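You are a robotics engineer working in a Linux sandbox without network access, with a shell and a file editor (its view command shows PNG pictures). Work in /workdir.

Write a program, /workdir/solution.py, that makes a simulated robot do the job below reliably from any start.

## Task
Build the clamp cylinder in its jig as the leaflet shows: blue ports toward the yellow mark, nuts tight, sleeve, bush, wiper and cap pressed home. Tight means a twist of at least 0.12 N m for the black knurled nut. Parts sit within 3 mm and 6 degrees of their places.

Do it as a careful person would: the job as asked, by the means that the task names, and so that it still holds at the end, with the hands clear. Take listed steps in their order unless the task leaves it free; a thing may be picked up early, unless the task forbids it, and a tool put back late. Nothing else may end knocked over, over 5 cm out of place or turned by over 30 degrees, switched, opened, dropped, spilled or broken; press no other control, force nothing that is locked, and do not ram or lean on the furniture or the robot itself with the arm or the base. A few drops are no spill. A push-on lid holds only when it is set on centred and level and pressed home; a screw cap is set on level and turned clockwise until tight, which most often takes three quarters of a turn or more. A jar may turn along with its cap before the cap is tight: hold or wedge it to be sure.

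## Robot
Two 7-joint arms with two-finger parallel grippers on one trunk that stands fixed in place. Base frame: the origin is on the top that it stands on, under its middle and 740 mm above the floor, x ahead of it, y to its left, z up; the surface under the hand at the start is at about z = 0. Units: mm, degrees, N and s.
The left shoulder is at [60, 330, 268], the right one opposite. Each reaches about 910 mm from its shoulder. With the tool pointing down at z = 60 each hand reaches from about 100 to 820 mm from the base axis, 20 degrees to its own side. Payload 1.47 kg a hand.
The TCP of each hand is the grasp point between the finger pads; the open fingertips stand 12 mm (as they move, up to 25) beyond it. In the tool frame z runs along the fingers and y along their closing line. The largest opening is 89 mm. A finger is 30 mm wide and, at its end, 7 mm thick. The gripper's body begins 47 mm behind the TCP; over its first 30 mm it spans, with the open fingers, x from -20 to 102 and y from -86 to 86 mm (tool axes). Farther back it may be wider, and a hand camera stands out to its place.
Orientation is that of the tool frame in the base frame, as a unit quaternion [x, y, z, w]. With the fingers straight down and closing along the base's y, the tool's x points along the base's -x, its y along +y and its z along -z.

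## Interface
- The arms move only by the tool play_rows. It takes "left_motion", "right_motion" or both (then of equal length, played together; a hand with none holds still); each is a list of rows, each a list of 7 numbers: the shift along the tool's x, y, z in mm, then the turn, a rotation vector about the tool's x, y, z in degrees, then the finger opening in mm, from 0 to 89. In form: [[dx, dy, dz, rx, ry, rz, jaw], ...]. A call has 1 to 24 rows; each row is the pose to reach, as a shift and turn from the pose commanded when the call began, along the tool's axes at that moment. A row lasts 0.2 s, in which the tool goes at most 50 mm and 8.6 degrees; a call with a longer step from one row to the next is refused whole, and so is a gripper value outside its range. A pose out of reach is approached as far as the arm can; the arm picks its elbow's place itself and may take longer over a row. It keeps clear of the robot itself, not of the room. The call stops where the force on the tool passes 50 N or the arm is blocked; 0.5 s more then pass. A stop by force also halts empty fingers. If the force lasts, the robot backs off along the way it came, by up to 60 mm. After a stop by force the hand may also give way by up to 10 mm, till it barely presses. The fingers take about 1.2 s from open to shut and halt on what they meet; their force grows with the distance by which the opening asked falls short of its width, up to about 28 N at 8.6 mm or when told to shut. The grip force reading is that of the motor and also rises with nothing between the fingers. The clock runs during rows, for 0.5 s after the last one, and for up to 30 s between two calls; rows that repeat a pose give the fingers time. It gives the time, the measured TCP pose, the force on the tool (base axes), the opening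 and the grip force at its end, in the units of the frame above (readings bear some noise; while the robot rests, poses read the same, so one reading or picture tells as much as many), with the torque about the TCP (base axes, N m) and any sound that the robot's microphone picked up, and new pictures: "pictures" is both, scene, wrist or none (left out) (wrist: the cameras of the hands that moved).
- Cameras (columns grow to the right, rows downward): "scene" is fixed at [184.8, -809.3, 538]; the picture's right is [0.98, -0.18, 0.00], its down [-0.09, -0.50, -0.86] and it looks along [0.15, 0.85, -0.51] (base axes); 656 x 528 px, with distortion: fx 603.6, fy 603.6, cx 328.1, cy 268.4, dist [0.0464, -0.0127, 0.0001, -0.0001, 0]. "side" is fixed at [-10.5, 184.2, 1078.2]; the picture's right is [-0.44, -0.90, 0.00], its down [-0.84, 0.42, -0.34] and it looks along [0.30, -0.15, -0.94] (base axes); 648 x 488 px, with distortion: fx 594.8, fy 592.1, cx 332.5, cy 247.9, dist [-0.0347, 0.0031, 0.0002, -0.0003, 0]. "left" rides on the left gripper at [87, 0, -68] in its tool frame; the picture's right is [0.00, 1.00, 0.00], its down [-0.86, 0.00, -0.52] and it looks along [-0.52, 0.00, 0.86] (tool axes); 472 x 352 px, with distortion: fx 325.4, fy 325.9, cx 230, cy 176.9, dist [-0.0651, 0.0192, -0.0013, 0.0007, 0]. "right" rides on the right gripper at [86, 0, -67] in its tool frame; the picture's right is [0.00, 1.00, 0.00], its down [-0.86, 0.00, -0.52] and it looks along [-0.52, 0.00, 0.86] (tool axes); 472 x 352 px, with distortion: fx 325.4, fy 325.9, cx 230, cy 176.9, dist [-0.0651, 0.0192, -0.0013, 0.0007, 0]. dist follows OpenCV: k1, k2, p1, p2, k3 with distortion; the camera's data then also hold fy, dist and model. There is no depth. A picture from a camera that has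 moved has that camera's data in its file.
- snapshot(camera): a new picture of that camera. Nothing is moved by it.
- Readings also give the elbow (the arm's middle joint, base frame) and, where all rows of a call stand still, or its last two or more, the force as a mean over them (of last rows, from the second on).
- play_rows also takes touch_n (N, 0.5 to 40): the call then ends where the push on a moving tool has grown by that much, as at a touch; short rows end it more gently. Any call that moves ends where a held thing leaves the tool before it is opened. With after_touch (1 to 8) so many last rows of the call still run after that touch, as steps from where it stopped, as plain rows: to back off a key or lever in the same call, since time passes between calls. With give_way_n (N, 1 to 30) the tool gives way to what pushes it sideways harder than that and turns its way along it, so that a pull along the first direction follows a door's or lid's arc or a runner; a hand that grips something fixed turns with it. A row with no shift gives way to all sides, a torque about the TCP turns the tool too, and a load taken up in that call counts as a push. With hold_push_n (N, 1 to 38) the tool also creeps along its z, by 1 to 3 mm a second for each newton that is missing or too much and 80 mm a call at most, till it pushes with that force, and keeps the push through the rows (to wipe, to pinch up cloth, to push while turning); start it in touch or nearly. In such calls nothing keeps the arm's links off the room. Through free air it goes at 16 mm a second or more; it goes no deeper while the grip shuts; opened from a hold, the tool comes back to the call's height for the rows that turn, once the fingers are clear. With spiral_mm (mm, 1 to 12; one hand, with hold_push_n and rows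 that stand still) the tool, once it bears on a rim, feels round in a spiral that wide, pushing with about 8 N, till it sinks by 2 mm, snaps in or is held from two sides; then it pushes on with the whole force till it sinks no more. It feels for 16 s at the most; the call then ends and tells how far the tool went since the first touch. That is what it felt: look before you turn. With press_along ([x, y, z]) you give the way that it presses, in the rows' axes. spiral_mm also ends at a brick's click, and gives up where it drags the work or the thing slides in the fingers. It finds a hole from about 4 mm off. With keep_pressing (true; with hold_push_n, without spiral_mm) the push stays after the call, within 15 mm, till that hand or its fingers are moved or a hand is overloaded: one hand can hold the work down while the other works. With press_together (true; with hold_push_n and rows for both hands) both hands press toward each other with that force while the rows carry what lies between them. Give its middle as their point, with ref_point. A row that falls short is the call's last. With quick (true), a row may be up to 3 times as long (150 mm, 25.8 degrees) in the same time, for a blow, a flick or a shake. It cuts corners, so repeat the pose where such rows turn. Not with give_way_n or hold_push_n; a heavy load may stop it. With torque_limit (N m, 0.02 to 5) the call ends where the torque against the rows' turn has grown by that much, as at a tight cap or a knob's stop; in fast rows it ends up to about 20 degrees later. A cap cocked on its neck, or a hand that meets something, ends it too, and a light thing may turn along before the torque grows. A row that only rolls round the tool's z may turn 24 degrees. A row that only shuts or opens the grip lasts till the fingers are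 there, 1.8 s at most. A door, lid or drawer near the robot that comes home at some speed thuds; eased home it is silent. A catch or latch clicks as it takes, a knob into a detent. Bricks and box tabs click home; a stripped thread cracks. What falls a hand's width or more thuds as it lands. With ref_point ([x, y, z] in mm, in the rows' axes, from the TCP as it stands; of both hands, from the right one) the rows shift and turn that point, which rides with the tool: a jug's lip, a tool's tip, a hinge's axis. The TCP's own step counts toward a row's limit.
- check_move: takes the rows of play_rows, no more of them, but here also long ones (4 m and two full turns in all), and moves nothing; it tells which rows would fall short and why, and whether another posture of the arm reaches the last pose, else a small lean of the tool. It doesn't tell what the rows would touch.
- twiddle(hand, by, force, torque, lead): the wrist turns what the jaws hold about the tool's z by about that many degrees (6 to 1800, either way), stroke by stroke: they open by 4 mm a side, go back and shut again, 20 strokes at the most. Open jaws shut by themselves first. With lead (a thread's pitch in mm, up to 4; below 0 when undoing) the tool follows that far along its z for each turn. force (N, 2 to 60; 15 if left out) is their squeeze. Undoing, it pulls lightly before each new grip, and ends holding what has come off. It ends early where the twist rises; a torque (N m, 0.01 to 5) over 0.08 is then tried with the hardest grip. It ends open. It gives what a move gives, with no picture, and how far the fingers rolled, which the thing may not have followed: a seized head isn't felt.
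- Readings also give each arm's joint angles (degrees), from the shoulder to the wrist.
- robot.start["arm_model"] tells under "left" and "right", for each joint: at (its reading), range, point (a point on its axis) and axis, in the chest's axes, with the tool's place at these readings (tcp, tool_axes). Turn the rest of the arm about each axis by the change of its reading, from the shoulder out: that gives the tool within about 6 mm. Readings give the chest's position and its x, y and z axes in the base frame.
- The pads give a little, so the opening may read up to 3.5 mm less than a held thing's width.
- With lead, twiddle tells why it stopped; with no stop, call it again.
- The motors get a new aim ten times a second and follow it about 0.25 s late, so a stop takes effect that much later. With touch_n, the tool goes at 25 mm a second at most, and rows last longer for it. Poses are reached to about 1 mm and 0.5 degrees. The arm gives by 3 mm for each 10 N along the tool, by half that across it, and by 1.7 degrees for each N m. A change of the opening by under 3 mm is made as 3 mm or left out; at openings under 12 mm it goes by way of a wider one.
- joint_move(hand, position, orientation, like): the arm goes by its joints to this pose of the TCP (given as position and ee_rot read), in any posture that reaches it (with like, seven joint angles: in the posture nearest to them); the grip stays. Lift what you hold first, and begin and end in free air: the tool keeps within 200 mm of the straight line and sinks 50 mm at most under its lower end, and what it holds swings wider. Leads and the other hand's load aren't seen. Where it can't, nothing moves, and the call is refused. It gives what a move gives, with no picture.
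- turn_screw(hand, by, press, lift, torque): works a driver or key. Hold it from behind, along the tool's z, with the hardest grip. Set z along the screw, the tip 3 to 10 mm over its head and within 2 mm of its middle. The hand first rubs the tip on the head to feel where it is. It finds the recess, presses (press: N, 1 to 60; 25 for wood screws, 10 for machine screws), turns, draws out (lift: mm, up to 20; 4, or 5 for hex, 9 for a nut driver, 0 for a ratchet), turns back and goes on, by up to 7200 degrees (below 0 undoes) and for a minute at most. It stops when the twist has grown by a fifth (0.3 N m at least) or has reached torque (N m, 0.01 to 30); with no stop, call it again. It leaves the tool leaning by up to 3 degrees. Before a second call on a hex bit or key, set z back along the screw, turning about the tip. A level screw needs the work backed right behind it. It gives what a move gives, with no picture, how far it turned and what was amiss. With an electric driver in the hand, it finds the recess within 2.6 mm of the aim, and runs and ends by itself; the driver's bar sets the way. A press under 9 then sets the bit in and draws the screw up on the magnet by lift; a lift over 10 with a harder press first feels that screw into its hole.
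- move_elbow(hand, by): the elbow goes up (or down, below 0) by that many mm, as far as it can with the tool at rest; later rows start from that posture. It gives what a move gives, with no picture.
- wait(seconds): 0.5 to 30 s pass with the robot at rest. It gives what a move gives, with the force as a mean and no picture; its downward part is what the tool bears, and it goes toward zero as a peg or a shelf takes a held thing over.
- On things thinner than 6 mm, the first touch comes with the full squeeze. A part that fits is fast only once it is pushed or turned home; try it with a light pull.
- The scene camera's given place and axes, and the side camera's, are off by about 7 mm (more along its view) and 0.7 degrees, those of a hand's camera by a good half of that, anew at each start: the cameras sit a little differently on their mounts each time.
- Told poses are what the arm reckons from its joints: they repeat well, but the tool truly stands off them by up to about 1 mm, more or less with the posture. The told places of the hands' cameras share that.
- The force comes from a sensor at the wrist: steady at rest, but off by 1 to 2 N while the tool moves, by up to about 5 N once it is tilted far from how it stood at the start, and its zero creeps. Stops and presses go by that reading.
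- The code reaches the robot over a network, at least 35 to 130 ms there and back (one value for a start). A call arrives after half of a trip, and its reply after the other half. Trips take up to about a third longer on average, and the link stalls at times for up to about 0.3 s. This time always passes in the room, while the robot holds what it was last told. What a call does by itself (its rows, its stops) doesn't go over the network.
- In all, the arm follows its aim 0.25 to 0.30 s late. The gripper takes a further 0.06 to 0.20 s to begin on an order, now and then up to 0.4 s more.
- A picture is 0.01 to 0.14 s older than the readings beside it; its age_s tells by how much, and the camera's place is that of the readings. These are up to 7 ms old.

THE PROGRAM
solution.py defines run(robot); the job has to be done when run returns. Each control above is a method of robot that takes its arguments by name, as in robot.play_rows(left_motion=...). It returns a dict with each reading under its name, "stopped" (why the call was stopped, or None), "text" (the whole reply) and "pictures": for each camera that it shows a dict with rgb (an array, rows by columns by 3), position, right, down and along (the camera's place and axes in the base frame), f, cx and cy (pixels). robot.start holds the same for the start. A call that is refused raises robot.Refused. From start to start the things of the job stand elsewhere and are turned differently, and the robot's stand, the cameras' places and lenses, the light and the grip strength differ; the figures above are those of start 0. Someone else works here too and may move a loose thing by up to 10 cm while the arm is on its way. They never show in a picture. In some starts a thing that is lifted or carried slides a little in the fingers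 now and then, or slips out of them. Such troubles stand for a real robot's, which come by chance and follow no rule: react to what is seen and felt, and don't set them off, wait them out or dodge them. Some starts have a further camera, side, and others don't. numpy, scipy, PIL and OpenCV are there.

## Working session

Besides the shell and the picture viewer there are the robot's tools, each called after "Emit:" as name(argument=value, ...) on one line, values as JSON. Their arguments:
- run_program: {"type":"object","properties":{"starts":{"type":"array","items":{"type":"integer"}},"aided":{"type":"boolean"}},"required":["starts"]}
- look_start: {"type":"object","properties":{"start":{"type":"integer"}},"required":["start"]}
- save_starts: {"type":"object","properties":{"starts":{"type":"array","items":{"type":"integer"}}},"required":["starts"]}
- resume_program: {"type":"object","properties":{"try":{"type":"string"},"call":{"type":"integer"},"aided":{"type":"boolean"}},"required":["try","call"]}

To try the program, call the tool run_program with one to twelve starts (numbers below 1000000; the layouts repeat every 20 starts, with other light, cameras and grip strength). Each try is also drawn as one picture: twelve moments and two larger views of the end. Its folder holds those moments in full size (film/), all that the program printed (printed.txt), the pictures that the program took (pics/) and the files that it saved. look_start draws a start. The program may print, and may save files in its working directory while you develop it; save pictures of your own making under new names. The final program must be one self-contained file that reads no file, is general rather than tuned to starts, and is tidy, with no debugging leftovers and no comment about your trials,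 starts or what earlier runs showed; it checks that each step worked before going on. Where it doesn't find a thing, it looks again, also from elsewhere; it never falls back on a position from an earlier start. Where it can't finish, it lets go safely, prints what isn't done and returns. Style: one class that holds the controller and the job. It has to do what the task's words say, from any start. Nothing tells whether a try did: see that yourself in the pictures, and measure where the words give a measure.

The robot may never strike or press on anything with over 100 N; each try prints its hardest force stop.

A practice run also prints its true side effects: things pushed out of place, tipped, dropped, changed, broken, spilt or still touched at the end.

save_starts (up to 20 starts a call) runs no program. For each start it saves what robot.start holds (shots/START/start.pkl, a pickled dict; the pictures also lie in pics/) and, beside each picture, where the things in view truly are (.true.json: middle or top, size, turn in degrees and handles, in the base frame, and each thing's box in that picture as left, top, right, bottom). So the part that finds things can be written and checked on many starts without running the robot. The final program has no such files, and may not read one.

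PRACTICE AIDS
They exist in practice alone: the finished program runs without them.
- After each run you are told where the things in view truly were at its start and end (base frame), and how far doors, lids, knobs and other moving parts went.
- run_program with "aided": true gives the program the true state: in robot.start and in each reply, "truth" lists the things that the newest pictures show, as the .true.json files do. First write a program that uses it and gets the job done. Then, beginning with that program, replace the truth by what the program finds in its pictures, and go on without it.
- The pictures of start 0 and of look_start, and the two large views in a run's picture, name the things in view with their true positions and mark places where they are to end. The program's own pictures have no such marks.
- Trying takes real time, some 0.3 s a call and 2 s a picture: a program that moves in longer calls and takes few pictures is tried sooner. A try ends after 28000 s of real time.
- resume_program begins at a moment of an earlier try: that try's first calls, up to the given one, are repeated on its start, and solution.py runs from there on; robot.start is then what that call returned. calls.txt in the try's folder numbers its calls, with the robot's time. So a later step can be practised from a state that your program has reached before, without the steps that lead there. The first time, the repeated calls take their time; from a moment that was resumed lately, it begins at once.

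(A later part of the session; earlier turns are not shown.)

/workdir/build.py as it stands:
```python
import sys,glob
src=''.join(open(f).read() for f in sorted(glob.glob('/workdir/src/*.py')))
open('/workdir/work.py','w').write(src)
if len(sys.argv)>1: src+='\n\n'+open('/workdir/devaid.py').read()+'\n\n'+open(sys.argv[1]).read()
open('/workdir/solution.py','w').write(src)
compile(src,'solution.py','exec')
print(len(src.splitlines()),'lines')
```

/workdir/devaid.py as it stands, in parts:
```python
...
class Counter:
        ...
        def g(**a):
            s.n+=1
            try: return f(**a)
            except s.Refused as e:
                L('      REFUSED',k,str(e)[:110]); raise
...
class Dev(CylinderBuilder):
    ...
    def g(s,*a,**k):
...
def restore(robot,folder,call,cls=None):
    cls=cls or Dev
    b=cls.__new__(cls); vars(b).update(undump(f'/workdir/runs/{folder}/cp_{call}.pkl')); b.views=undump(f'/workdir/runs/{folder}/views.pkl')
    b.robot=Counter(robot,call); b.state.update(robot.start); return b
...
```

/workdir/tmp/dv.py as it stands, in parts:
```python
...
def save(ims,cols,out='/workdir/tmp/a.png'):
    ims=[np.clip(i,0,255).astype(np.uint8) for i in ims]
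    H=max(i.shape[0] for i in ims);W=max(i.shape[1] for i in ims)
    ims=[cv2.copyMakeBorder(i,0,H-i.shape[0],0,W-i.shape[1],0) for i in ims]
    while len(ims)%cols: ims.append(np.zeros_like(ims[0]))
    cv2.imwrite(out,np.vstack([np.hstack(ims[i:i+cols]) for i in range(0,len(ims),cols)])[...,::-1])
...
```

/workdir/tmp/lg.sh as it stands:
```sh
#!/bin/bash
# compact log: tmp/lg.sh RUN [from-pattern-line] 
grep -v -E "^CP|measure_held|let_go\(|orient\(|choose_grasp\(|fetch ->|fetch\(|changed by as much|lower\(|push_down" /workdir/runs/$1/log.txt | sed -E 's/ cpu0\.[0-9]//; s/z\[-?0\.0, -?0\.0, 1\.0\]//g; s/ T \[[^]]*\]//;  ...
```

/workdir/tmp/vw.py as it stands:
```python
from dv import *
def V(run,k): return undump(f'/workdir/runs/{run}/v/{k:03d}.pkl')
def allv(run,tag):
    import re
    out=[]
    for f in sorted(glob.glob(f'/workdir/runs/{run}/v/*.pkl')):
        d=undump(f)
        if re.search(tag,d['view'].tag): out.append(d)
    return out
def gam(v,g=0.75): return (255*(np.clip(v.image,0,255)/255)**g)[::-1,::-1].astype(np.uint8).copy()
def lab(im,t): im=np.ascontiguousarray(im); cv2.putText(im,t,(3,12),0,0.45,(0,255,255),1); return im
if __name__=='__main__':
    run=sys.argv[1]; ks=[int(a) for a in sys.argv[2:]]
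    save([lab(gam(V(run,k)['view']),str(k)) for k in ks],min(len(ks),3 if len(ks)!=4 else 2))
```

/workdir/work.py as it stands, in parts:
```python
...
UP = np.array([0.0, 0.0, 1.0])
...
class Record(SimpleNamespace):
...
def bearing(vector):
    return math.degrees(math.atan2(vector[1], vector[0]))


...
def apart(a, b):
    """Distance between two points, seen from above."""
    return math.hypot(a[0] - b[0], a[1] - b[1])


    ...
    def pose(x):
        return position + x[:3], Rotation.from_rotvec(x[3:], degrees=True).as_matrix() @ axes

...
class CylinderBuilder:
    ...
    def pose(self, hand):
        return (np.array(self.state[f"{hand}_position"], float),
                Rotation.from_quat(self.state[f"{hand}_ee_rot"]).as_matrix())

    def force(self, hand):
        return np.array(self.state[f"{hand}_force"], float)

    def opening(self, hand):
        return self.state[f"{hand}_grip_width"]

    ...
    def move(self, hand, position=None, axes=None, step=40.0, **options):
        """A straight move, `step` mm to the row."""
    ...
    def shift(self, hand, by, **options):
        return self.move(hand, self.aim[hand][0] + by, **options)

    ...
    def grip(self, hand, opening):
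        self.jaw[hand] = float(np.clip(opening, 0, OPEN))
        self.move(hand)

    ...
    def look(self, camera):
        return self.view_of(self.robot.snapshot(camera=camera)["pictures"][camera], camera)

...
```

```bash
cd /workdir; tmp/lg.sh 042_start10 | grep -v "^look_at\|^inspect\|^measure True\|^station\|^choose" | sed -n '/install(nut)/,$p' | cut -c1-150 | awk 'NR<45 || NR>150'
```

```text
install(nut) t431
pick(nut@[227.5 -24.1 8. ] z[0.59, 0.81, 0.0], grasp(right yaw234 lean0 aside-6 d6.0 o28 c0.5)) t431
look 69 right rod cov[-0.1, 0.0, 99.0]t0
look 70 right rod cov[-0.1, 0.0, 99.0]t0
feel->True to [231.3 -19.5 27.3] t 440.9 [231.3 -19.2 27.7] e [0. 0.3 0.4] F [-0.2, 0.2, 0.7] w 27.6 
look 71 right rod cov[-0.1, 0.0, 99.0]t0
pick -> True
insert(nut) t445
look 72 right rod cov[-0.1, 0.0, 99.0]t0 nut[21.9, -22.0, 159.0]t179
HELD nut m0.54 fit [ 1.3 -0.2 -1.3] pitch -1.2 true [ 0.6 -0.2 0.2] 179
feel->True to [435.4 -35.7 129.5] t 454.3 [435.4 -36. 129.6] e [-0. -0.3 0.1] F [2.8, -1.1, -1.3] w 16.1 
lower -> 0.09
feel->True to [435.4 -35.7 147.5] t 455.6 [435.1 -36.1 147.2] e [-0.3 -0.4 -0.3] F [2.8, -1.2, -1.6] w 16.1 
put_aside(False, False) t456
feel->False to [207.8 -20.2 25.8] t 465.7 [207.5 -20. 27.4] e [-0.1 0.2 0.9] F [-0.3, -0.3, 3.5] w 16.1 
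let_go -> nut@[204.8 -24.8 8. ] z[-0.5, -0.86, 0.0]
insert -> False
pick(nut@[204.8 -24.8 8. ] z[-0.5, -0.86, 0.0], grasp(left yaw60 lean0 aside-6 d6.0 o28 c0.6)) t469
look 73 left rod cov[-0.1, 0.0, 99.0]t0
look 74 left rod cov[-0.1, 0.0, 99.0]t0
feel->True to [204.6 -31.4 27.5] t 484.0 [204.7 -31.4 27.7] e [0.1 0. 0.2] F [0.4, -0.2, -0.6] w 27.6 
look 75 left rod cov[-0.1, 0.0, 99.0]t0
pick -> True
insert(nut) t488
look 76 left rod cov[-0.1, 0.0, 99.0]t0 nut[21.9, 21.0, 159.0]t1
HELD nut m0.73 fit [ 0.7 -0.1 -1. ] pitch -0.7 true [-0.3 0.2 1.1] 1
feel->False to [432.4 39.2 129.4] t 496.4 [433. 39.2 141.7] e [0.1 0.1 0.9] F [-0.3, 0.9, 1.5] w 14.9 
feel->False to [433. 40.3 129.4] t 500.2 [432.6 39.8 133.9] e [ 0.1 -0.1 1. ] F [-1.2, 0.6, 2.2] w 14.9 
lower -> 4.52
let_go -> nut@[422.7 22.6 128.5] 
insert -> True
run_down(nut@[422. 22. 122.] ) t503
over_nut(nut@[422. 22. 122.] , 128.00) t503
look 77 left nut[21.9, 22.0, 128.0]t0
feel->True to [422.5 22. 149. ] t 514.3 [422.7 22.1 148.8] e [ 0.2 0.1 -0.2] F [0.3, -0.2, -0.5] w 23.3 
over_nut -> left
install(nut) t586
pick(nut@[ 320. -185.1 8. ] z[-0.34, 0.94, 0.0], grasp(left yaw110 lean0 aside-6 d6.0 o28 c0.5)) t586
look 78 left nut[21.9, 22.0, 122.0]t0
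look 79 left nut[21.9, 22.0, 122.0]t0
feel->True to [ 326.4 -190. 27.7] t 599.3 [ 326.8 -189.8 27.9] e [0.4 0.2 0.2] F [0.4, 0.1, -0.5] w 28.1 
look 80 left nut[21.9, 22.0, 122.0]t0
pick -> True
insert(nut) t602
STOPPED 1089.9 twiddle the twist at the wrist rose to the torque asked for
tighten -> 153.00
tighten(nut@[378.1 -22. 122. ] ) t1092
over_nut(nut@[378.1 -22. 122. ] , 122.50) t1092
look 106 left nut[21.9, 22.0, 122.0]t0 nut[21.9, -22.0, 122.0]t0 nut[-22.1, 22.0, 122.0]t0
feel->True to [378.5 -22. 143.5] t 1100.0 [379.2 -22.4 143.5] e [ 0.7 -0.4 0. ] F [0.4, -0.3, -0.4] w 21.1 
over_nut -> left
STOPPED 1124.0 twiddle the twist at the wrist rose to the torque asked for
tighten -> 91.00
tighten(nut@[422.1 -22. 122. ] ) t1126
over_nut(nut@[422.1 -22. 122. ] , 122.50) t1126
look 107 left nut[21.9, 22.0, 122.0]t0 nut[21.9, -22.0, 122.0]t0 nut[-22.1, 22.0, 122.0]t0
feel->True to [422.5 -22. 143.5] t 1133.3 [422.2 -22.2 143.5] e [-0.3 -0.2 0. ] F [0.2, -0.5, -0.3] w 20.9 
over_nut -> left
STOPPED 1149.2 twiddle the twist at the wrist rose to the torque asked for
tighten -> 126.00
tighten(nut@[378. 22. 122.] ) t1152
over_nut(nut@[378. 22. 122.] , 122.50) t1152
look 108 left nut[21.9, 22.0, 122.0]t0 nut[21.9, -22.0, 122.0]t0 nut[-22.1, 22.0, 122.0]t0
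feel->True to [378.5 22. 143.5] t 1160.3 [378.7 21.7 143.9] e [ 0.2 -0.3 0.4] F [0.3, 0.0, -0.7] w 21.1 
over_nut -> left
STOPPED 1176.2 twiddle the twist at the wrist rose to the torque asked for
tighten -> 121.00
tighten(nut@[422. 22. 122.] ) t1179
over_nut(nut@[422. 22. 122.] , 122.50) t1179
look 109 left nut[21.9, 22.0, 122.0]t0 nut[21.9, -22.0, 122.0]t0 nut[-22.1, 22.0, 122.0]t0
feel->True to [422.5 22. 143.5] t 1188.8 [422.7 22.1 143.3] e [ 0.2 0.1 -0.2] F [0.2, -0.2, -0.2] w 20.9 
over_nut -> left
STOPPED 1202.1 twiddle the twist at the wrist rose to the torque asked for
tighten -> 21.00
tighten(nut@[378.1 -22. 122. ] ) t1204
over_nut(nut@[378.1 -22. 122. ] , 122.50) t1204
look 110 left nut[21.9, 22.0, 122.0]t0 nut[21.9, -22.0, 122.0]t0 nut[-22.1, 22.0, 122.0]t0
feel->True to [378.5 -22. 143.5] t 1214.1 [378.9 -22.3 143.4] e [ 0.4 -0.3 -0.1] F [0.1, -0.1, 0.0] w 22.1 
over_nut -> left
STOPPED 1229.9 twiddle the twist at the wrist rose to the torque asked for
tighten -> 55.00
tighten(nut@[422.1 -22. 122. ] ) t1232
over_nut(nut@[422.1 -22. 122. ] , 122.50) t1232
look 111 left nut[21.9, 22.0, 122.0]t0 nut[21.9, -22.0, 122.0]t0 nut[-22.1, 22.0, 122.0]t0
feel->True to [422.5 -22. 143.5] t 1240.9 [422.3 -21.8 143.2] e [-0.2 0.2 -0.3] F [0.2, -0.3, -0.4] w 21.1 
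over_nut -> left
STOPPED 1254.1 twiddle the twist at the wrist rose to the torque asked for
tighten -> 21.00
tighten(nut@[378. 22. 122.] ) t1256
over_nut(nut@[378. 22. 122.] , 122.50) t1256
look 112 left nut[21.9, 22.0, 122.0]t0 nut[21.9, -22.0, 122.0]t0 nut[-22.1, 22.0, 122.0]t0
feel->True to [378.5 22. 143.5] t 1263.6 [378.7 21.8 144.1] e [ 0.2 -0.2 0.6] F [0.2, -0.5, -0.4] w 22.1 
over_nut -> left
STOPPED 1275.8 twiddle the twist at the wrist rose to the torque asked for
tighten -> 11.00
tighten(nut@[422. 22. 122.] ) t1278
over_nut(nut@[422. 22. 122.] , 122.50) t1278
look 113 left nut[21.9, 22.0, 122.0]t0 nut[21.9, -22.0, 122.0]t0 nut[-22.1, 22.0, 122.0]t0
feel->True to [422.5 22. 143.5] t 1286.3 [422.8 21.9 143.2] e [ 0.3 -0.1 -0.3] F [0.0, -0.5, -0.6] w 21.1 
over_nut -> left
STOPPED 1299.0 twiddle the twist at the wrist rose to the torque asked for
tighten -> 22.00
tighten(nut@[378.1 -22. 122. ] ) t1302
over_nut(nut@[378.1 -22. 122. ] , 122.50) t1302
look 114 left nut[21.9, 22.0, 122.0]t0 nut[21.9, -22.0, 122.0]t0 nut[-22.1, 22.0, 122.0]t0
feel->True to [378.5 -22. 143.5] t 1312.6 [378.8 -22. 143.2] e [ 0.3 0. -0.3] F [0.0, -0.2, -0.5] w 22.1 
over_nut -> left
STOPPED 1324.7 twiddle the twist at the wrist rose to the torque asked for
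tighten -> 11.00
tighten(nut@[422.1 -22. 122. ] ) t1327
over_nut(nut@[422.1 -22. 122. ] , 122.50) t1327
look 115 left nut[21.9, 22.0, 122.0]t0 nut[21.9, -22.0, 122.0]t0 nut[-22.1, 22.0, 122.0]t0
feel->True to [422.5 -22. 143.5] t 1335.8 [423. -21.9 142.8] e [ 0.5 0.1 -0.7] F [-0.1, 0.0, -0.5] w 21.1 
over_nut -> left
STOPPED 1348.8 twiddle the twist at the wrist rose to the torque asked for
tighten -> 22.00
tighten(nut@[378. 22. 122.] ) t1351
over_nut(nut@[378. 22. 122.] , 122.50) t1351
look 116 left nut[21.9, 22.0, 122.0]t0 nut[21.9, -22.0, 122.0]t0 nut[-22.1, 22.0, 122.0]t0
feel->True to [378.5 22. 143.5] t 1358.3 [378.9 22. 143.5] e [0.4 0. 0. ] F [0.1, 0.2, -0.4] w 22.1 
over_nut -> left
STOPPED 1370.2 twiddle the twist at the wrist rose to the torque asked for
tighten -> 11.00
install(bush) t1373
pick(bush@[300.7 -88.9 11.1] , grasp(left yaw120 lean0 aside0 d4.0 o38 c0.0)) t1373
look 117 left nut[21.9, 22.0, 122.0]t0 nut[21.9, -22.0, 122.0]t0 nut[-22.1, 22.0, 122.0]t0
look 118 left nut[21.9, 22.0, 122.0]t0 nut[21.9, -22.0, 122.0]t0 nut[-22.1, 22.0, 122.0]t0
feel->True to [300.9 -87.5 39.1] t 1387.2 [301. -87.6 39.1] e [ 0.1 -0.1 -0. ] F [0.1, -0.3, -0.3] w 37.9 
look 119 left nut[21.9, 22.0, 122.0]t0 nut[21.9, -22.0, 122.0]t0 nut[-22.1, 22.0, 122.0]t0
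pick -> True
insert(bush) t1391
look 120 left bush[0.9, -1.0, 188.0]t0 nut[21.9, 22.0, 122.0]t0 nut[21.9, -22.0, 122.0]t0 nut[-22.1, 22.0, 122.0]t0
HELD bush m0.81 fit [-0.6 -0.1 0.4] pitch 0.4 true [ 1.5 0.1 -0.6] 0
feel->True to [400.6 -0.2 159.3] t 1399.8 [400.6 -0.3 159.4] e [-0. -0.1 0.1] F [0.0, 0.5, -0.7] w 25.2 
lower -> 0.08
let_go -> bush@[400.4 -0.1 131.6] 
look 121 left bush[-0.1, 0.0, 113.0]t0 nut[21.9, 22.0, 122.0]t0 nut[21.9, -22.0, 122.0]t0 nut[-22.1, 22.0, 122.0]t0
insert -> True
press_home(bush, 1) t1404
look 122 left bush[-0.1, 0.0, 113.0]t0 nut[21.9, 22.0, 122.0]t0 nut[21.9, -22.0, 122.0]t0 nut[-22.1, 22.0, 122.0]t0
feel->True to [400.5 -0. 155.5] t 1410.0 [401. -0.3 156.1] e [ 0.5 -0.3 0.6] F [-0.3, -0.1, -0.4] w 13.7 
feel->False to [400.5 -0. 145.5] t 1412.7 [401.1 -0.5 149.8] e [ 0.3 -0.3 1. ] F [0.1, 0.0, 2.1] w 13.7 
HEARD 1419.2 snap
install(wiper) t1421
pick(wiper@[ 491.1 -299.8 30.6] , grasp(right yaw180 lean0 aside0 d3.5 o35 c0.0)) t1421
look 123 right bush[-0.1, 0.0, 111.0]t0 nut[21.9, 22.0, 122.0]t0 nut[21.9, -22.0, 122.0]t0 nut[-22.1, 22.0, 122.0]t0
look 124 right bush[-0.1, 0.0, 111.0]t0 nut[21.9, 22.0, 122.0]t0 nut[21.9, -22.0, 122.0]t0 nut[-22.1, 22.0, 122.0]t0
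feel->True to [ 490.7 -299.8 53.1] t 1437.0 [ 490.8 -299.9 52.8] e [ 0.1 -0.1 -0.3] F [0.0, 0.0, 0.3] w 35.3 
look 125 right bush[-0.1, 0.0, 111.0]t0 nut[21.9, 22.0, 122.0]t0 nut[21.9, -22.0, 122.0]t0 nut[-22.1, 22.0, 122.0]t0
pick -> True
insert(wiper) t1441
look 126 right bush[-0.1, 0.0, 111.0]t0 wiper[-0.1, 0.0, 180.0]t1 nut[21.9, 22.0, 122.0]t0 nut[21.9, -22.0, 122.0]t0 nut[-22.1, 22.0, 122.0]t0
HELD wiper m0.88 fit [ 3.4 -0.3 -2.2] pitch -7.7 true [-0.4 0.3 0.8] 1
feel->False to [399.5 0. 159.4] t 1449.2 [399.7 0. 164.4] e [ 0. -0. 1.] F [-0.4, -0.6, 2.8] w 22.8 
feel->True to [398.6 -0.9 159.4] t 1451.7 [398.8 -0.6 159.5] e [0.2 0.3 0.1] F [2.1, 0.7, 0.2] w 22.8 
lower -> 0.12
let_go -> wiper@[398.9 -0.7 137.1] 
look 127 right bush[-0.1, 0.0, 111.0]t0 wiper[-0.1, 0.0, 128.0]t0 nut[21.9, 22.0, 122.0]t0 nut[21.9, -22.0, 122.0]t0 nut[-22.1, 22.0, 122.0]t0
insert -> True
press_home(wiper, 2) t1455
look 128 right bush[-0.1, 0.0, 111.0]t0 wiper[-0.1, 0.0, 128.0]t0 nut[21.9, 22.0, 122.0]t0 nut[21.9, -22.0, 122.0]t0 nut[-22.1, 22.0, 122.0]t0
feel->True to [399.6 -0. 163.5] t 1461.2 [399.3 -0.2 163.1] e [-0.3 -0.2 -0.4] F [-0.1, 0.0, 0.2] w 13.7 
feel->False to [399.6 -0. 153.5] t 1463.9 [400.1 0.4 156.7] e [0.2 0.2 0.9] F [-0.3, 0.1, 2.3] w 13.7 
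HEARD 1468.2 snap
install(cap) t1470
pick(cap@[ 226.3 -316.7 9.4] , grasp(right yaw180 lean-30 aside6 d4.5 o28 c1.7)) t1470
look 129 right bush[-0.1, 0.0, 111.0]t0 wiper[-0.1, 0.0, 127.0]t0 nut[21.9, 22.0, 122.0]t0 nut[21.9, -22.0, 122.0]t0 nut[-22.1, 22.0, 122.0]t0
look 130 right bush[-0.1, 0.0, 111.0]t0 wiper[-0.1, 0.0, 127.0]t0 nut[21.9, 22.0, 122.0]t0 nut[21.9, -22.0, 122.0]t0 nut[-22.1, 22.0, 122.0]t0
feel->True to [ 231.7 -317. 30.5] t 1484.4 [ 231. -317. 30.2] e [-0.7 -0. -0.3] F [1.3, 0.0, 1.2] w 27.6 
look 131 right bush[-0.1, 0.0, 111.0]t0 wiper[-0.1, 0.0, 127.0]t0 nut[21.9, 22.0, 122.0]t0 nut[21.9, -22.0, 122.0]t0 nut[-22.1, 22.0, 122.0]t0
pick -> True
insert(cap) t1488
look 132 right bush[-0.1, 0.0, 111.0]t0 wiper[-0.1, 0.0, 127.0]t0 cap[0.9, 0.0, 187.0]t0 nut[21.9, 22.0, 122.0]t0 nut[21.9, -22.0, 122.0]t0 nut[-22.1,
HELD cap m0.85 fit [-0.9 -0.1 -0.1] pitch -0.3 true [-0.5 -0.2 -0.7] 0
feel->False to [403.9 2.4 169.9] t 1496.2 [404.2 2.4 172. ] e [ 0.2 -0. 0.9] F [-0.3, 0.0, 3.9] w 15.6 
lower -> 2.13
HEARD 1497.2 snap
let_go -> cap@[399.9 -0.1 150.1] 
look 133 right bush[-0.1, 0.0, 111.0]t0 wiper[-0.1, 0.0, 127.0]t0 cap[-0.1, 0.0, 151.0]t0 nut[21.9, 22.0, 122.0]t0 nut[21.9, -22.0, 122.0]t0 nut[-22.1
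insert -> True
press_home(cap, 3) t1503
```

```bash
cd /workdir; tmp/lg.sh 042_start0 | grep -v "^look_at\|^inspect\|^measure True\|^station\|^choose\|^add_parts" | sed -n '/install(gasket)/,/Traceback/p' | cut -c1-150 | awk '!/^feel->False/ || (++n%6==1)' | grep -v "^look [0-9]* [a-z]* $" | awk '{k=$0; sub(/^look [0-9]+ /,"",k); if(k!=p) print; p=k}' | head -130
```

```text
install(gasket) t82
pick(gasket@[357.9 373.4 27.9] , grasp(left yaw180 lean0 aside0 d7.5 o64 c0.2)) t82
look 20 left end cov[0.0, 0.0, 69.0]t0
feel->True to [358.5 373.8 45.1] t 95.4 [358.2 373.9 44.9] e [-0.3 0.1 -0.2] F [0.2, 0.4, 0.0] w 63.9 
look 22 left end cov[0.0, 0.0, 69.0]t0
pick -> True
insert(gasket) t99
look 23 left end cov[0.0, 0.0, 69.0]t0
find_lost() t105
search([349.7 50.1 168.2], fn) t105
look 24 left end cov[0.0, 0.0, 69.0]t0
pick(gasket@[357.5 373.1 28. ] , grasp(left yaw180 lean0 aside0 d7.5 o64 c0.2)) t115
look 29 left end cov[0.0, 0.0, 69.0]t0
feel->True to [358.8 372.3 45.2] t 124.7 [358.6 372.5 44.9] e [-0.2 0.2 -0.3] F [-0.1, 0.3, -0.2] w 63.5 
look 31 left end cov[0.0, 0.0, 69.0]t0
pick -> True
insert(gasket) t128
look 32 left end cov[0.0, 0.0, 69.0]t0
find_lost() t134
search([350.2 50.1 169.6], fn) t134
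look 33 left end cov[0.0, 0.0, 69.0]t0
pick(gasket@[358.4 373.9 27.8] , grasp(left yaw180 lean0 aside0 d7.5 o64 c0.2)) t145
look 38 left end cov[0.0, 0.0, 69.0]t0
feel->True to [358.6 373.6 44.9] t 155.5 [358.3 373.3 44.9] e [-0.3 -0.3 -0. ] F [0.1, 0.4, 0.0] w 63.5 
look 40 left end cov[0.0, 0.0, 69.0]t0
pick -> True
insert(gasket) t159
look 41 left end cov[0.0, 0.0, 69.0]t0
find_lost() t165
search([349.3 50.1 168.5], fn) t165
look 42 left end cov[0.0, 0.0, 69.0]t0
pick(gasket@[358.9 372.3 27.8] , grasp(left yaw180 lean0 aside0 d7.5 o64 c0.2)) t176
look 47 left end cov[0.0, 0.0, 69.0]t0
feel->True to [358.9 372.1 45.2] t 186.2 [358.9 371.7 45. ] e [ 0. -0.4 -0.2] F [0.1, 0.5, 0.1] w 63.9 
look 49 left end cov[0.0, 0.0, 69.0]t0
pick -> True
insert(gasket) t190
look 50 left end cov[0.0, 0.0, 69.0]t0
find_lost() t195
search([349.7 50.6 168.1], fn) t195
look 51 left end cov[0.0, 0.0, 69.0]t0
pick(gasket@[358.8 370.9 27.8] , grasp(left yaw180 lean0 aside0 d7.5 o64 c0.2)) t208
look 56 left end cov[0.0, 0.0, 69.0]t0
feel->True to [358.9 370.5 45.2] t 217.8 [358.1 369.9 44.8] e [-0.8 -0.6 -0.4] F [0.1, 0.8, 0.3] w 63.9 
look 58 left end cov[0.0, 0.0, 69.0]t0
pick -> True
insert(gasket) t221
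look 59 left end cov[0.0, 0.0, 69.0]t0
find_lost() t227
search([350.3 50.3 167.7], fn) t227
look 60 left end cov[0.0, 0.0, 69.0]t0
pick(gasket@[357.7 369.6 27.8] , grasp(left yaw165 lean0 aside0 d7.5 o64 c0.2)) t237
look 65 left end cov[0.0, 0.0, 69.0]t0
feel->True to [358.2 369.2 44.9] t 246.8 [357.7 368.7 45.6] e [-0.5 -0.5 0.7] F [0.0, 0.5, 0.3] w 63.9 
look 67 left end cov[0.0, 0.0, 69.0]t0
pick -> True
insert(gasket) t250
look 68 left end cov[0.0, 0.0, 69.0]t0 gasket[-1.0, 0.0, 151.0]t0
HELD gasket m0.92 fit [-4.2 -0. 2.7] pitch 3.4 true [-0.8 0.2 -0.1] 0
feel->True to [350. 50.2 84. ] t 261.6 [349.6 50.1 84.1] e [-0.4 -0.1 0.1] F [0.0, 0.8, 0.0] w 36.3 
lower -> 0.10
let_go -> gasket@[349.4 50.1 66.1] 
look 69 left gasket[0.0, -4.0, 37.0]t12
insert -> True
install(piston rod) t266
move_aside(piston rod@[587.9 384.5 13.5] z[0.97, -0.19, -0.13]) t266
pick(piston rod@[587.9 384.5 13.5] z[0.97, -0.19, -0.13], grasp(left yaw169 lean30 aside-6 d3.0 o24 c2.5)) t266
look 70 left gasket[0.0, -4.0, 37.0]t12
measure False piston rod@[587.9 384.5 13.5] z[0.97, -0.19, -0.13] m0.27 n164 err [-1.1 0.5 0.5]
lose_sight_of(piston rod@[587.9 384.5 13.5] z[0.97, -0.19, -0.13]) t270
search([587.9 384.5 13.5], fn) t270
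look 71 left gasket[0.0, -4.0, 37.0]t12
pick -> False
move_aside -> True cpu1.1
move_aside(piston rod@[579.8 383.8 13. ] z[0.96, -0.18, -0.2]) t277
pick(piston rod@[579.8 383.8 13. ] z[0.96, -0.18, -0.2], grasp(left yaw-11 lean-30 aside13 d3.5 o24 c4.3)) t277
look 73 left gasket[0.0, -4.0, 37.0]t12
measure False piston rod@[579.8 383.8 13. ] z[0.96, -0.18, -0.2] m0.25 n192 err [-9.2 -0.2 0. ]
lose_sight_of(piston rod@[579.8 383.8 13. ] z[0.96, -0.18, -0.2]) t283
search([579.8 383.8 13. ], fn) t283
look 74 left gasket[0.0, -4.0, 37.0]t12
pick -> False
move_aside -> True cpu1.3
move_aside(piston rod@[580.1 383.5 13.1] z[0.96, -0.18, -0.23]) t291
pick(piston rod@[580.1 383.5 13.1] z[0.96, -0.18, -0.23], grasp(left yaw169 lean30 aside-13 d2.8 o24 c5.7)) t291
look 76 left gasket[0.0, -4.0, 37.0]t12
measure False piston rod@[579.7 383.8 12.8] z[0.95, -0.16, -0.27] m0.27 n141 err [-9.3 -0.2 -0.2]
lose_sight_of(piston rod@[579.7 383.8 12.8] z[0.95, -0.16, -0.27]) t296
search([579.7 383.8 12.8], fn) t296
look 78 left gasket[0.0, -4.0, 37.0]t12
pick -> False
move_aside -> True cpu1.1
move_aside(piston rod@[579.7 383.7 12.9] z[0.96, -0.19, -0.2]) t304
pick(piston rod@[579.7 383.7 12.9] z[0.96, -0.19, -0.2], grasp(left yaw169 lean50 aside-13 d4.4 o24 c6.9)) t304
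look 80 left gasket[0.0, -4.0, 37.0]t12
measure False piston rod@[576.4 384.4 13. ] z[0.96, -0.18, -0.21] m0.29 n116 err [-12.6 0.4 -0. ]
lose_sight_of(piston rod@[576.4 384.4 13. ] z[0.96, -0.18, -0.21]) t311
search([576.4 384.4 13. ], fn) t311
look 82 left gasket[0.0, -4.0, 37.0]t12
pick -> False
move_aside -> True cpu1.0
move_aside(piston rod@[579.9 383.5 12.9] z[0.97, -0.19, -0.17]) t319
pick(piston rod@[579.9 383.5 12.9] z[0.97, -0.19, -0.17], grasp(left yaw-11 lean-30 aside10 d3.0 o24 c8.5)) t319
look 84 left gasket[0.0, -4.0, 37.0]t12
feel->True to [607.7 375.1 29.1] t 335.2 [607.9 374.4 29.1] e [ 0.2 -0.7 0. ] F [-0.7, 0.4, 0.7] w 23.9 
look 86 left gasket[0.0, -4.0, 37.0]t12
pick -> True
put_aside(False, False) t338
feel->True to [662.7 437.9 41.1] t 351.2 [663.1 437.9 42.9] e [ 0.4 -0. 1.8] F [-0.2, -0.2, 1.4] w 11.5 
let_go -> piston rod@[650.2 460.1 20. ] z[0.5, -0.86, -0.01]
move_aside -> True
pick(piston rod@[650.2 460.1 20. ] z[0.5, -0.86, -0.01], grasp(left yaw-60 lean0 aside10 d12.0 o24 c1.4)) t354
look 87 left gasket[0.0, -4.0, 37.0]t12
feel->True to [672.1 422.3 30.1] t 364.7 [672.1 422.1 30.5] e [-0. -0.2 0.4] F [0.2, 0.7, 0.2] w 24.5 
look 89 left gasket[0.0, -4.0, 37.0]t12
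pick -> True
insert(piston rod) t368
look 90 left piston [-3.0, -3.0, 225.0]t8 gasket[0.0, -4.0, 37.0]t12
HELD piston rod m0.65 fit [-1.9 -0.1 1.8] pitch 1.0 true [-12.6 0. 3.4] 8
feel->False to [359.3 59.6 132.4] t 383.2 [359.4 59.5 133.3] e [ 0.1 -0.1 0.9] F [0.9, 0.6, 2.3] w 11.5 
lower -> 0.94
let_go -> piston rod@[349.8 50.1 89.5] 
look 91 left piston [-8.0, -11.0, 94.0]t13
insert -> True
install(blue seal) t392
pick(blue seal@[285.7 473.5 29.1] , grasp(left yaw180 lean0 aside0 d5.5 o51 c0.8)) t392
look 92 left piston [-8.0, -11.0, 94.0]t13
feel->True to [286.7 473.3 48. ] t 404.0 [286.9 473.3 48.3] e [ 0.2 -0. 0.3] F [0.1, 0.7, 0.2] w 50.8 
look 94 left piston [-8.0, -11.0, 94.0]t13
pick -> True
```

```bash
cd /workdir/tmp; cat dv.py; python3 - <<'E'
from vw import *
for k in (20,21,22,23):
    d=V('042_start13',k); v=d['view']
    print(k,v.tool[0],bearing(v.tool[1][:,1]),[t for t in v.truth if t['name']=='end cover'])
save([lab(gam(V(r,k)['view']),f'{r[-2:]} {k}') for r,k in (('042_start13',21),('042_start13',22),('042_start0',21),('042_start0',22),('042_start0',23),('042_start0',67))],3)
E
grep -n "" ../runs/042_start0/log.txt | sed -n '/install(gasket)/,+25p' | cut -c1-200 | head -28
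```

```text
import sys,glob; sys.path.insert(0,'/workdir')
import work
from work import *
exec(open('/workdir/devaid.py').read())
np.set_printoptions(precision=2,suppress=True,linewidth=200)
def rect(v,o,ex,ey,half,sc=4,grid=10,gain=1.0):
    hx,hy=(half,half) if np.isscalar(half) else half
    A,B=np.meshgrid(np.arange(-hx,hx,1/sc),np.arange(hy,-hy,-1/sc))
    P=np.array(o,float)+A[...,None]*np.array(ex,float)+B[...,None]*np.array(ey,float)
    uv=project(v,P).astype(np.float32)
    im=np.clip(cv2.remap(v.image,uv[...,0],uv[...,1],cv2.INTER_CUBIC)*gain,0,255).astype(np.uint8)
    if grid:
        ov=im.copy()
        gx=range(-int(hx//grid)*grid,int(hx)+1,grid); gy=range(-int(hy//grid)*grid,int(hy)+1,grid)
        for g in gx: x=int(round((g+hx)*sc)); cv2.line(ov,(x,0),(x,im.shape[0]),(0,255,255),1)
        for g in gy: y=int(round((hy-g)*sc)); cv2.line(ov,(0,y),(im.shape[1],y),(0,255,255),1)
        im=cv2.addWeighted(im,0.75,ov,0.25,0)
        for g in gx: cv2.putText(im,str(g),(int((g+hx)*sc)-8,10),0,0.35,(255,255,0),1)
        for g in gy: cv2.putText(im,str(g),(0,int((hy-g)*sc)+4),0,0.35,(255,255,0),1)
    return im
def save(ims,cols,out='/workdir/tmp/a.png'):
    ims=[np.clip(i,0,255).astype(np.uint8) for i in ims]
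    H=max(i.shape[0] for i in ims);W=max(i.shape[1] for i in ims)
    ims=[cv2.copyMakeBorder(i,0,H-i.shape[0],0,W-i.shape[1],0) for i in ims]
    while len(ims)%cols: ims.append(np.zeros_like(ims[0]))
    cv2.imwrite(out,np.vstack([np.hstack(ims[i:i+cols]) for i in range(0,len(ims),cols)])[...,::-1])
def last(name,k=-1): return undump(sorted(glob.glob(f'/workdir/runs/*/{name}.pkl'))[k])
def draw(v,bodies,sc=3,crop=None,col=(0,255,0),gamma=0.8):
    im=(255*(np.clip(v.image,0,255)/255)**gamma).astype(np.uint8); im=cv2.resize(im,None,fx=sc,fy=sc,interpolation=cv2.INTER_CUBIC)
    allp=[]
    for c,_ in bodies:
        f,s,sh,n=outline(v,c,2.5); p=project(v,c[f]+sh[:,None]*(c[s]-c[f])); allp.append(p)
        for q in (p+0.5)*sc-0.5: cv2.circle(im,(int(round(q[0])),int(round(q[1]))),0 if sc<3 else 1,col,-1)
    if crop is not None:
        p=np.vstack(allp); lo=np.maximum(p.min(0)-crop,0)*sc; hi=np.maximum(p.max(0)+crop,1)*sc
        im=im[int(lo[1]):int(hi[1]),int(lo[0]):int(hi[0])]
    return im[::-1,::-1] if v.camera in HANDS else im
def sv(s): return undump(f'/workdir/data/s{s}.pkl')
20 [536.1 385.4 156.6] -35.48626335941247 [{'name': 'end cover', 'centre': [536.0, 385.0, 59.0], 'size': [58.0, 58.0, 117.0], 'yaw': 9.0, 'tilt': 0, 'foot_top_z': [0.0, 117.0]}]
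21 [537.4 385.3 100.9] -36.10079199056556 [{'name': 'end cover', 'centre': [536.0, 385.0, 59.0], 'size': [58.0, 58.0, 117.0], 'yaw': 9.0, 'tilt': 0, 'foot_top_z': [0.0, 117.0]}]
22 [400.9  99.8 144.6] -135.13409889488082 [{'name': 'end cover', 'centre': [400.0, 101.0, 96.0], 'size': [58.0, 58.0, 117.0], 'yaw': -86.0, 'tilt': 1, 'foot_top_z': [38.0, 155.0]}]
23 [180.1 -15.3 216. ] -150.00140593916782 [{'name': 'end cover', 'centre': [180.0, -14.0, 59.0], 'size': [58.0, 58.0, 117.0], 'yaw': -100.0, 'tilt': 0, 'foot_top_z': [0.0, 117.0]}]
36:install(gasket) t82
37:CP gasket call 59 t 81.6
38:  fetch(gasket) t82
39:    orient(gasket@[357.9 373.4  27.9] z[0.0, 0.0, 1.0]) t82
40:    choose_grasp(gasket@[357.9 373.4  27.9] z[0.0, 0.0, 1.0], fn) t82
41:    choose_grasp -> grasp(left yaw180 lean0 aside0 d7.5 o64 c0.2) cpu1.8
42:    pick(gasket@[357.9 373.4  27.9] z[0.0, 0.0, 1.0], grasp(left yaw180 lean0 aside0 d7.5 o64 c0.2)) t82
43:      look 20 left end cov[0.0, 0.0, 69.0]t0
44:      measure True gasket@[358.6 373.6  28. ] z[-0.0, 0.0, 1.0] m0.95 n102 err [ 0.6 -0.4  0. ]
45:      look 21 left end cov[0.0, 0.0, 69.0]t0
46:      measure True gasket@[358.5 373.8  28.1] z[-0.0, 0.0, 1.0] m0.96 n129 err [ 0.5 -0.2  0.1]
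47:          feel->True to [358.5 373.8  45.1] t 95.4 [358.2 373.9  44.9] e [-0.3  0.1 -0.2] F [0.2, 0.4, 0.0] T [-0.07, 0.02, -0.01] w 63.9 
48:      look 22 left end cov[0.0, 0.0, 69.0]t0
49:    pick -> True cpu0.2
50:  fetch -> True cpu1.9
51:  insert(gasket) t99
52:    look 23 left end cov[0.0, 0.0, 69.0]t0
53:    measure_held(view23) t105
54:  find_lost() t105
55:    search([349.7  50.1 168.2], fn) t105
56:      look_at([349.7  50.1   0. ], 330) t105
57:        look 24 left end cov[0.0, 0.0, 69.0]t0
58:      look_at -> view24 cpu0.1
59:      add_parts([view24], [  89.7 -209.9], [609.7 310.1]) t109
60:      look_at([349.7  50.1   0. ], 330) t109
61:        look 25 left end cov[0.0, 0.0, 69.0]t0
```

View /workdir/tmp/a.png

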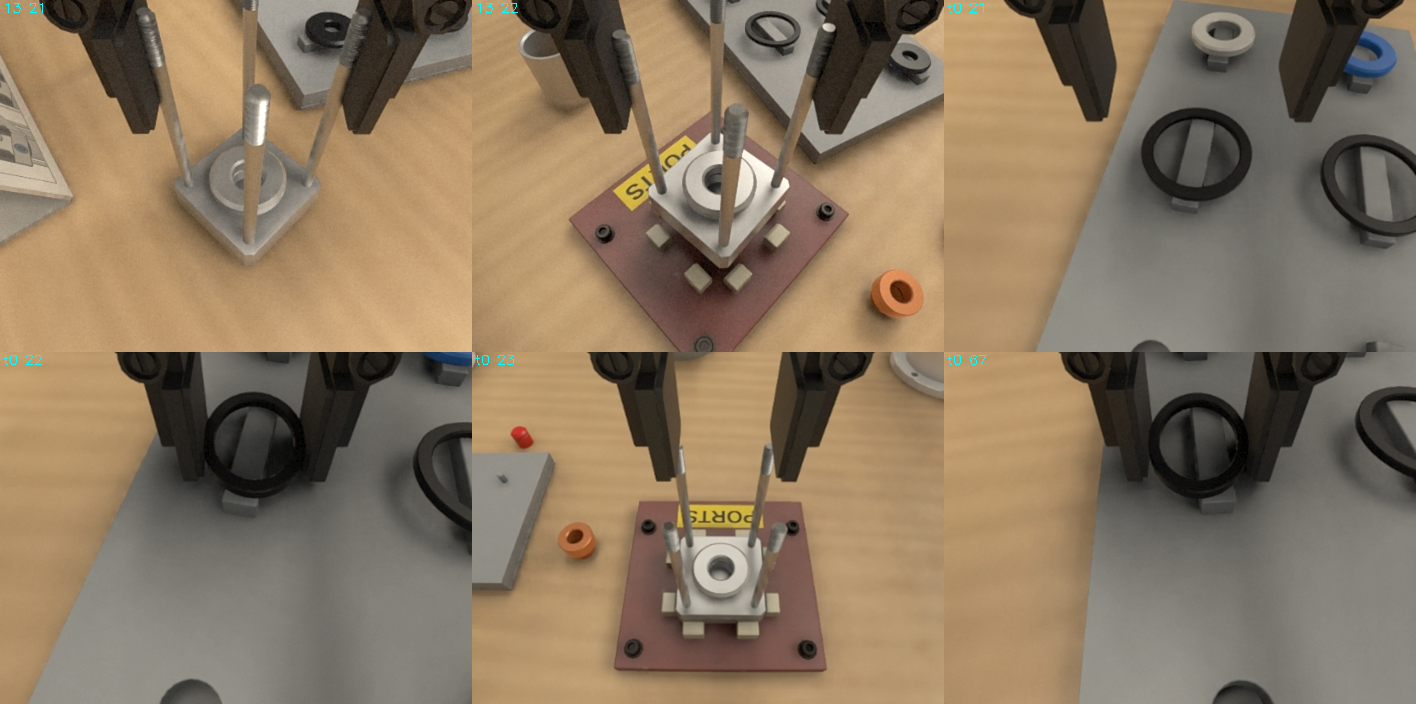

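```bash
cd /workdir; sed -n 59,80p runs/042_start0/calls.txt; cat > tmp/e1.py <<'E'
def run(robot):
    b=restore(robot,'042_start0',59); b.robot.n=70
    h='left'; b.aim[h]=b.pose(h); b.jaw[h]=64
    def tr(tag):
        v=b.look(h); g=[t for t in v.truth if 'gasket' in t['name']]; g=min(g,key=lambda t:apart(t['centre'],(358,374)))
        print(tag,b.pose(h)[0],b.opening(h),b.state[h+'_grasp_force'],b.force(h),g['centre'],g['size'],g['tilt'],b.state['stopped'])
    tr('start')
    for w in (36,30):
        b.grip(h,w); tr('g'); b.move(h); tr('g2')
        for k in range(3):
            b.shift(h,UP*3); tr('up')
        b.shift(h,UP*-9); b.grip(h,64); tr('open')
E
python3 build.py tmp/e1.py
```

```text
59 81.7 s snapshot
60 86.2 s joint_move
61 89.1 s joint_move
62 90.1 s play_rows
63 90.2 s snapshot
64 91.5 s play_rows
65 91.6 s snapshot
66 92.4 s play_rows
67 93.4 s play_rows
68 95.4 s play_rows
69 96.8 s play_rows
70 97.6 s play_rows
71 97.7 s snapshot
72 98.8 s play_rows
73 100.4 s play_rows
74 103.0 s joint_move
75 104.8 s play_rows
76 104.9 s snapshot
77 106.2 s play_rows
78 107.2 s joint_move
79 108.8 s play_rows
80 108.9 s snapshot
2028 lines
```

Emit:
resume_program(try="042_start0", call=68, aided=true)

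```text
start 0: the program ran to its end; ended at 113 s after 27 calls; force stops 0; side effects: none; picture: runs/043_start0/film.png
truly, at the start (base frame, mm): end cover middle [300.0, 251.0, 59.0], turned 146.0 degrees; piston rod middle [589.0, 384.0, 13.0], turned 77.0 degrees; black gasket middle [374.0, 456.0, 28.0], turned -101.0 degrees; black gasket middle [358.0, 374.0, 28.0], turned -101.0 degrees; blue piston seal middle [286.0, 474.0, 29.0], turned -101.0 degrees; white guide ring middle [270.0, 391.0, 29.0], turned -101.0 degrees; dark piston plate middle [463.0, 439.0, 29.0], turned -101.0 degrees; cylinder barrel middle [482.0, 125.0, 28.0], turned -18.0 degrees; rod cover middle [453.0, -164.0, 14.0], turned -77.0 degrees; brass cushion sleeve middle [270.0, -333.0, 7.0], turned -102.0 degrees; bronze rod bush middle [318.0, -61.0, 12.0], turned 70.0 degrees; green wiper ring middle [320.0, -240.0, 30.0], turned -90.0 degrees; red thread cap middle [195.0, -151.0, 9.0], turned 123.0 degrees; black knurled nut middle [408.0, -292.0, 8.0], turned -137.0 degrees; black knurled nut middle [506.0, -287.0, 8.0], turned -173.0 degrees; black knurled nut middle [220.0, -350.0, 8.0], turned 81.0 degrees
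truly, at the end (base frame, mm): end cover middle [350.0, 50.0, 69.0], turned -90.0 degrees; piston rod middle [589.0, 384.0, 13.0], turned 77.0 degrees; black gasket middle [374.0, 456.0, 28.0], turned -101.0 degrees; black gasket middle [357.0, 374.0, 28.0], turned -101.0 degrees; blue piston seal middle [286.0, 474.0, 29.0], turned -101.0 degrees; white guide ring middle [270.0, 391.0, 29.0], turned -101.0 degrees; dark piston plate middle [463.0, 439.0, 29.0], turned -101.0 degrees; cylinder barrel middle [482.0, 125.0, 28.0], turned -18.0 degrees; rod cover middle [453.0, -164.0, 14.0], turned -77.0 degrees; brass cushion sleeve middle [270.0, -333.0, 7.0], turned -102.0 degrees; bronze rod bush middle [318.0, -61.0, 12.0], turned 70.0 degrees; green wiper ring middle [320.0, -240.0, 30.0], turned -90.0 degrees; red thread cap middle [195.0, -151.0, 9.0], turned 123.0 degrees; black knurled nut middle [408.0, -292.0, 8.0], turned -137.0 degrees; black knurled nut middle [506.0, -287.0, 8.0], turned -173.0 degrees; black knurled nut middle [220.0, -350.0, 8.0], turned 81.0 degrees
start [358.4 373.7  45.2] 63.9 0.1 [0.2 0.4 0. ] [358.0, 374.0, 28.0] [52.0, 52.0, 4.0] 0 None
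g [358.4 373.7  45.3] 37.2 1.1 [0.  0.5 0.6] [358.0, 374.0, 28.0] [52.0, 52.0, 4.0] 0 None
g2 [358.3 373.7  45.2] 36.9 1.1 [0.2 0.4 0.2] [358.0, 374.0, 28.0] [52.0, 52.0, 4.0] 0 None
up [358.3 373.9  47.6] 36.9 1.4 [0.1 0.4 0. ] [358.0, 374.0, 28.0] [52.0, 52.0, 4.0] 0 None
up [358.1 373.9  51.5] 36.9 1.4 [0.2 0.3 0.1] [358.0, 374.0, 28.0] [52.0, 52.0, 4.0] 0 None
up [358.8 373.5  54.1] 36.0 0.1 [0.1 0.4 0.1] [358.0, 374.0, 28.0] [52.0, 52.0, 4.0] 0 None
open [359.  373.7  54.1] 63.9 0.1 [0.1 0.3 0. ] [358.0, 374.0, 28.0] [52.0, 52.0, 4.0] 0 None
g [359.3 373.7  54.5] 30.1 0.0 [0.4 0.3 1.3] [358.0, 374.0, 28.0] [52.0, 52.0, 4.0] 0 None
g2 [359.2 373.7  54.5] 30.1 0.0 [0.9 0.4 1.4] [358.0, 374.0, 28.0] [52.0, 52.0, 4.0] 0 None
up [359.2 374.   54.4] 30.4 1.5 [-4.4 -0.4 15.8] [358.0, 374.0, 28.0] [52.0, 52.0, 4.0] 0 None
up [359.2 373.7  54.5] 30.1 0.8 [-1.5 -0.1 10.3] [358.0, 374.0, 28.0] [52.0, 52.0, 4.0] 0 None
up [359.1 373.8  54.5] 30.1 0.0 [ 1.6 -0.6  2.7] [358.0, 374.0, 28.0] [52.0, 52.0, 4.0] 0 None
open [358.7 374.1  54.6] 63.9 0.1 [-0.1  0.3  0.1] [357.0, 374.0, 28.0] [52.0, 52.0, 4.0] 0 None
```

```bash
cd /workdir; cat runs/043_start0/log.txt | cut -c1-200; cat runs/043_start0/calls.txt | tail -28; grep -h "left the tool" runs/04*/log.txt | cut -c1-200 | head
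```

```text
look 0 left end cov[0.0, 0.0, 69.0]t0
look 1 left end cov[0.0, 0.0, 69.0]t0
look 2 left end cov[0.0, 0.0, 69.0]t0
look 3 left end cov[0.0, 0.0, 69.0]t0
look 4 left end cov[0.0, 0.0, 69.0]t0
look 5 left end cov[0.0, 0.0, 69.0]t0
look 6 left end cov[0.0, 0.0, 69.0]t0
look 7 left end cov[0.0, 0.0, 69.0]t0
look 8 left end cov[0.0, 0.0, 69.0]t0
look 9 left end cov[0.0, 0.0, 69.0]t0
look 10 left end cov[0.0, 0.0, 69.0]t0
look 11 left end cov[0.0, 0.0, 69.0]t0
look 12 left end cov[0.0, 0.0, 69.0]t0
68 95.4 s play_rows
69 95.6 s snapshot
70 97.2 s play_rows
71 97.3 s snapshot
72 98.2 s play_rows
73 98.2 s snapshot
74 99.1 s play_rows
75 99.2 s snapshot
76 100.0 s play_rows
77 100.1 s snapshot
78 101.0 s play_rows
79 101.0 s snapshot
80 101.9 s play_rows
81 104.2 s play_rows
82 104.3 s snapshot
83 106.1 s play_rows
84 106.2 s snapshot
85 107.0 s play_rows
86 107.1 s snapshot
87 108.0 s play_rows
88 108.1 s snapshot
89 108.9 s play_rows
90 109.0 s snapshot
91 109.8 s play_rows
92 109.9 s snapshot
93 110.8 s play_rows
94 113.1 s play_rows
95 113.2 s snapshot
      STOPPED 110.9 play_rows stopped in row 1 (left hand): the held thing left the tool; the commanded pose is now the measured o
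      STOPPED 435.7 play_rows stopped in row 1 (right hand): the held thing left the tool; the commanded pose is now the measured 
      LOST 579.2 play_rows stopped in row 4 (right hand): the held thing left the tool; the commanded pose is now the measured one barrel [212.7 103.3 230.1] 38.0 snap
      LOST 1168.1 play_rows stopped in row 5 (right hand): the held thing left the tool; the commanded pose is now the measured one barrel [209.7  69.5 239.1] 37.6 snap
```

```bash
cd /workdir; cat > tmp/e1.py <<'E'
def run(robot):
    b=restore(robot,'042_start0',59); b.robot.n=70
    h='left'; b.aim[h]=b.pose(h); b.jaw[h]=64; p0,R0=b.pose(h)
    def tr(tag):
        v=b.look(h); g=[t for t in v.truth if 'gasket' in t['name']]; g=min(g,key=lambda t:apart(t['centre'],(358,374)))
        print(tag,b.pose(h)[0][2],b.opening(h),b.state[h+'_grasp_force'],g['centre'],g['tilt'],(b.state['stopped'] or '')[:40]); return g
    for w,dz in ((46,0),(42,0),(39,0),(36,0),(33,0),(36,3),(42,3),(36,0)):
        b.move(h,p0+UP*dz)
        b.grip(h,w); b.move(h); tr(f'{w} {dz}')
        b.shift(h,UP*15,step=8); g=tr('   up')
        if g['centre'][2]>33: b.move(h,p0+UP*dz,step=5)
        b.grip(h,64)
E
python3 build.py tmp/e1.py
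```

```text
2028 lines
```

Emit:
resume_program(try="042_start0", call=68, aided=true)

```text
start 0: the program ran to its end; ended at 151 s after 61 calls; force stops 1, the hardest at 50 N; side effects: none; picture: runs/044_start0/film.png
truly, at the start (base frame, mm): end cover middle [300.0, 251.0, 59.0], turned 146.0 degrees; piston rod middle [589.0, 384.0, 13.0], turned 77.0 degrees; black gasket middle [374.0, 456.0, 28.0], turned -101.0 degrees; black gasket middle [358.0, 374.0, 28.0], turned -101.0 degrees; blue piston seal middle [286.0, 474.0, 29.0], turned -101.0 degrees; white guide ring middle [270.0, 391.0, 29.0], turned -101.0 degrees; dark piston plate middle [463.0, 439.0, 29.0], turned -101.0 degrees; cylinder barrel middle [482.0, 125.0, 28.0], turned -18.0 degrees; rod cover middle [453.0, -164.0, 14.0], turned -77.0 degrees; brass cushion sleeve middle [270.0, -333.0, 7.0], turned -102.0 degrees; bronze rod bush middle [318.0, -61.0, 12.0], turned 70.0 degrees; green wiper ring middle [320.0, -240.0, 30.0], turned -90.0 degrees; red thread cap middle [195.0, -151.0, 9.0], turned 123.0 degrees; black knurled nut middle [408.0, -292.0, 8.0], turned -137.0 degrees; black knurled nut middle [506.0, -287.0, 8.0], turned -173.0 degrees; black knurled nut middle [220.0, -350.0, 8.0], turned 81.0 degrees
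truly, at the end (base frame, mm): end cover middle [350.0, 50.0, 69.0], turned -90.0 degrees; piston rod middle [589.0, 384.0, 13.0], turned 77.0 degrees; black gasket middle [374.0, 456.0, 28.0], turned -101.0 degrees; black gasket middle [360.0, 373.0, 28.0], turned -101.0 degrees; blue piston seal middle [286.0, 474.0, 29.0], turned -101.0 degrees; white guide ring middle [270.0, 391.0, 29.0], turned -101.0 degrees; dark piston plate middle [463.0, 439.0, 29.0], turned -101.0 degrees; cylinder barrel middle [482.0, 125.0, 28.0], turned -18.0 degrees; rod cover middle [453.0, -164.0, 14.0], turned -77.0 degrees; brass cushion sleeve middle [270.0, -333.0, 7.0], turned -102.0 degrees; bronze rod bush middle [318.0, -61.0, 12.0], turned 70.0 degrees; green wiper ring middle [320.0, -240.0, 30.0], turned -90.0 degrees; red thread cap middle [195.0, -151.0, 9.0], turned 123.0 degrees; black knurled nut middle [408.0, -292.0, 8.0], turned -137.0 degrees; black knurled nut middle [506.0, -287.0, 8.0], turned -173.0 degrees; black knurled nut middle [220.0, -350.0, 8.0], turned 81.0 degrees
46 0 45.4 46.5 1.0 [358.0, 374.0, 28.0] 0 
   up 60.2 45.9 0.1 [358.0, 374.0, 28.0] 0 
42 0 45.3 42.5 0.5 [358.0, 374.0, 28.0] 0 
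   up 59.7 42.8 1.8 [358.0, 374.0, 37.0] 0 
39 0 42.2 40.0 1.7 [359.0, 373.0, 28.0] 0 
   up 57.2 40.0 1.0 [359.0, 373.0, 37.0] 0 
36 0 42.4 35.6 0.7 [359.0, 374.0, 28.0] 0 
   up 56.0 36.0 1.1 [359.0, 374.0, 41.0] 0 
33 0 44.2 33.5 1.6 [358.0, 374.0, 28.0] 0 
   up 59.6 33.5 1.7 [358.0, 373.0, 43.0] 0 
36 3 47.7 36.3 1.4 [358.0, 374.0, 28.0] 0 
   up 61.7 35.6 0.0 [359.0, 372.0, 28.0] 0 
42 3 47.0 41.9 1.2 [359.0, 373.0, 28.0] 0 
   up 62.0 41.9 1.2 [359.0, 373.0, 28.0] 0 
36 0 44.3 36.9 0.9 [359.0, 373.0, 28.0] 0 
   up 58.5 36.0 1.5 [360.0, 373.0, 38.0] 0
```

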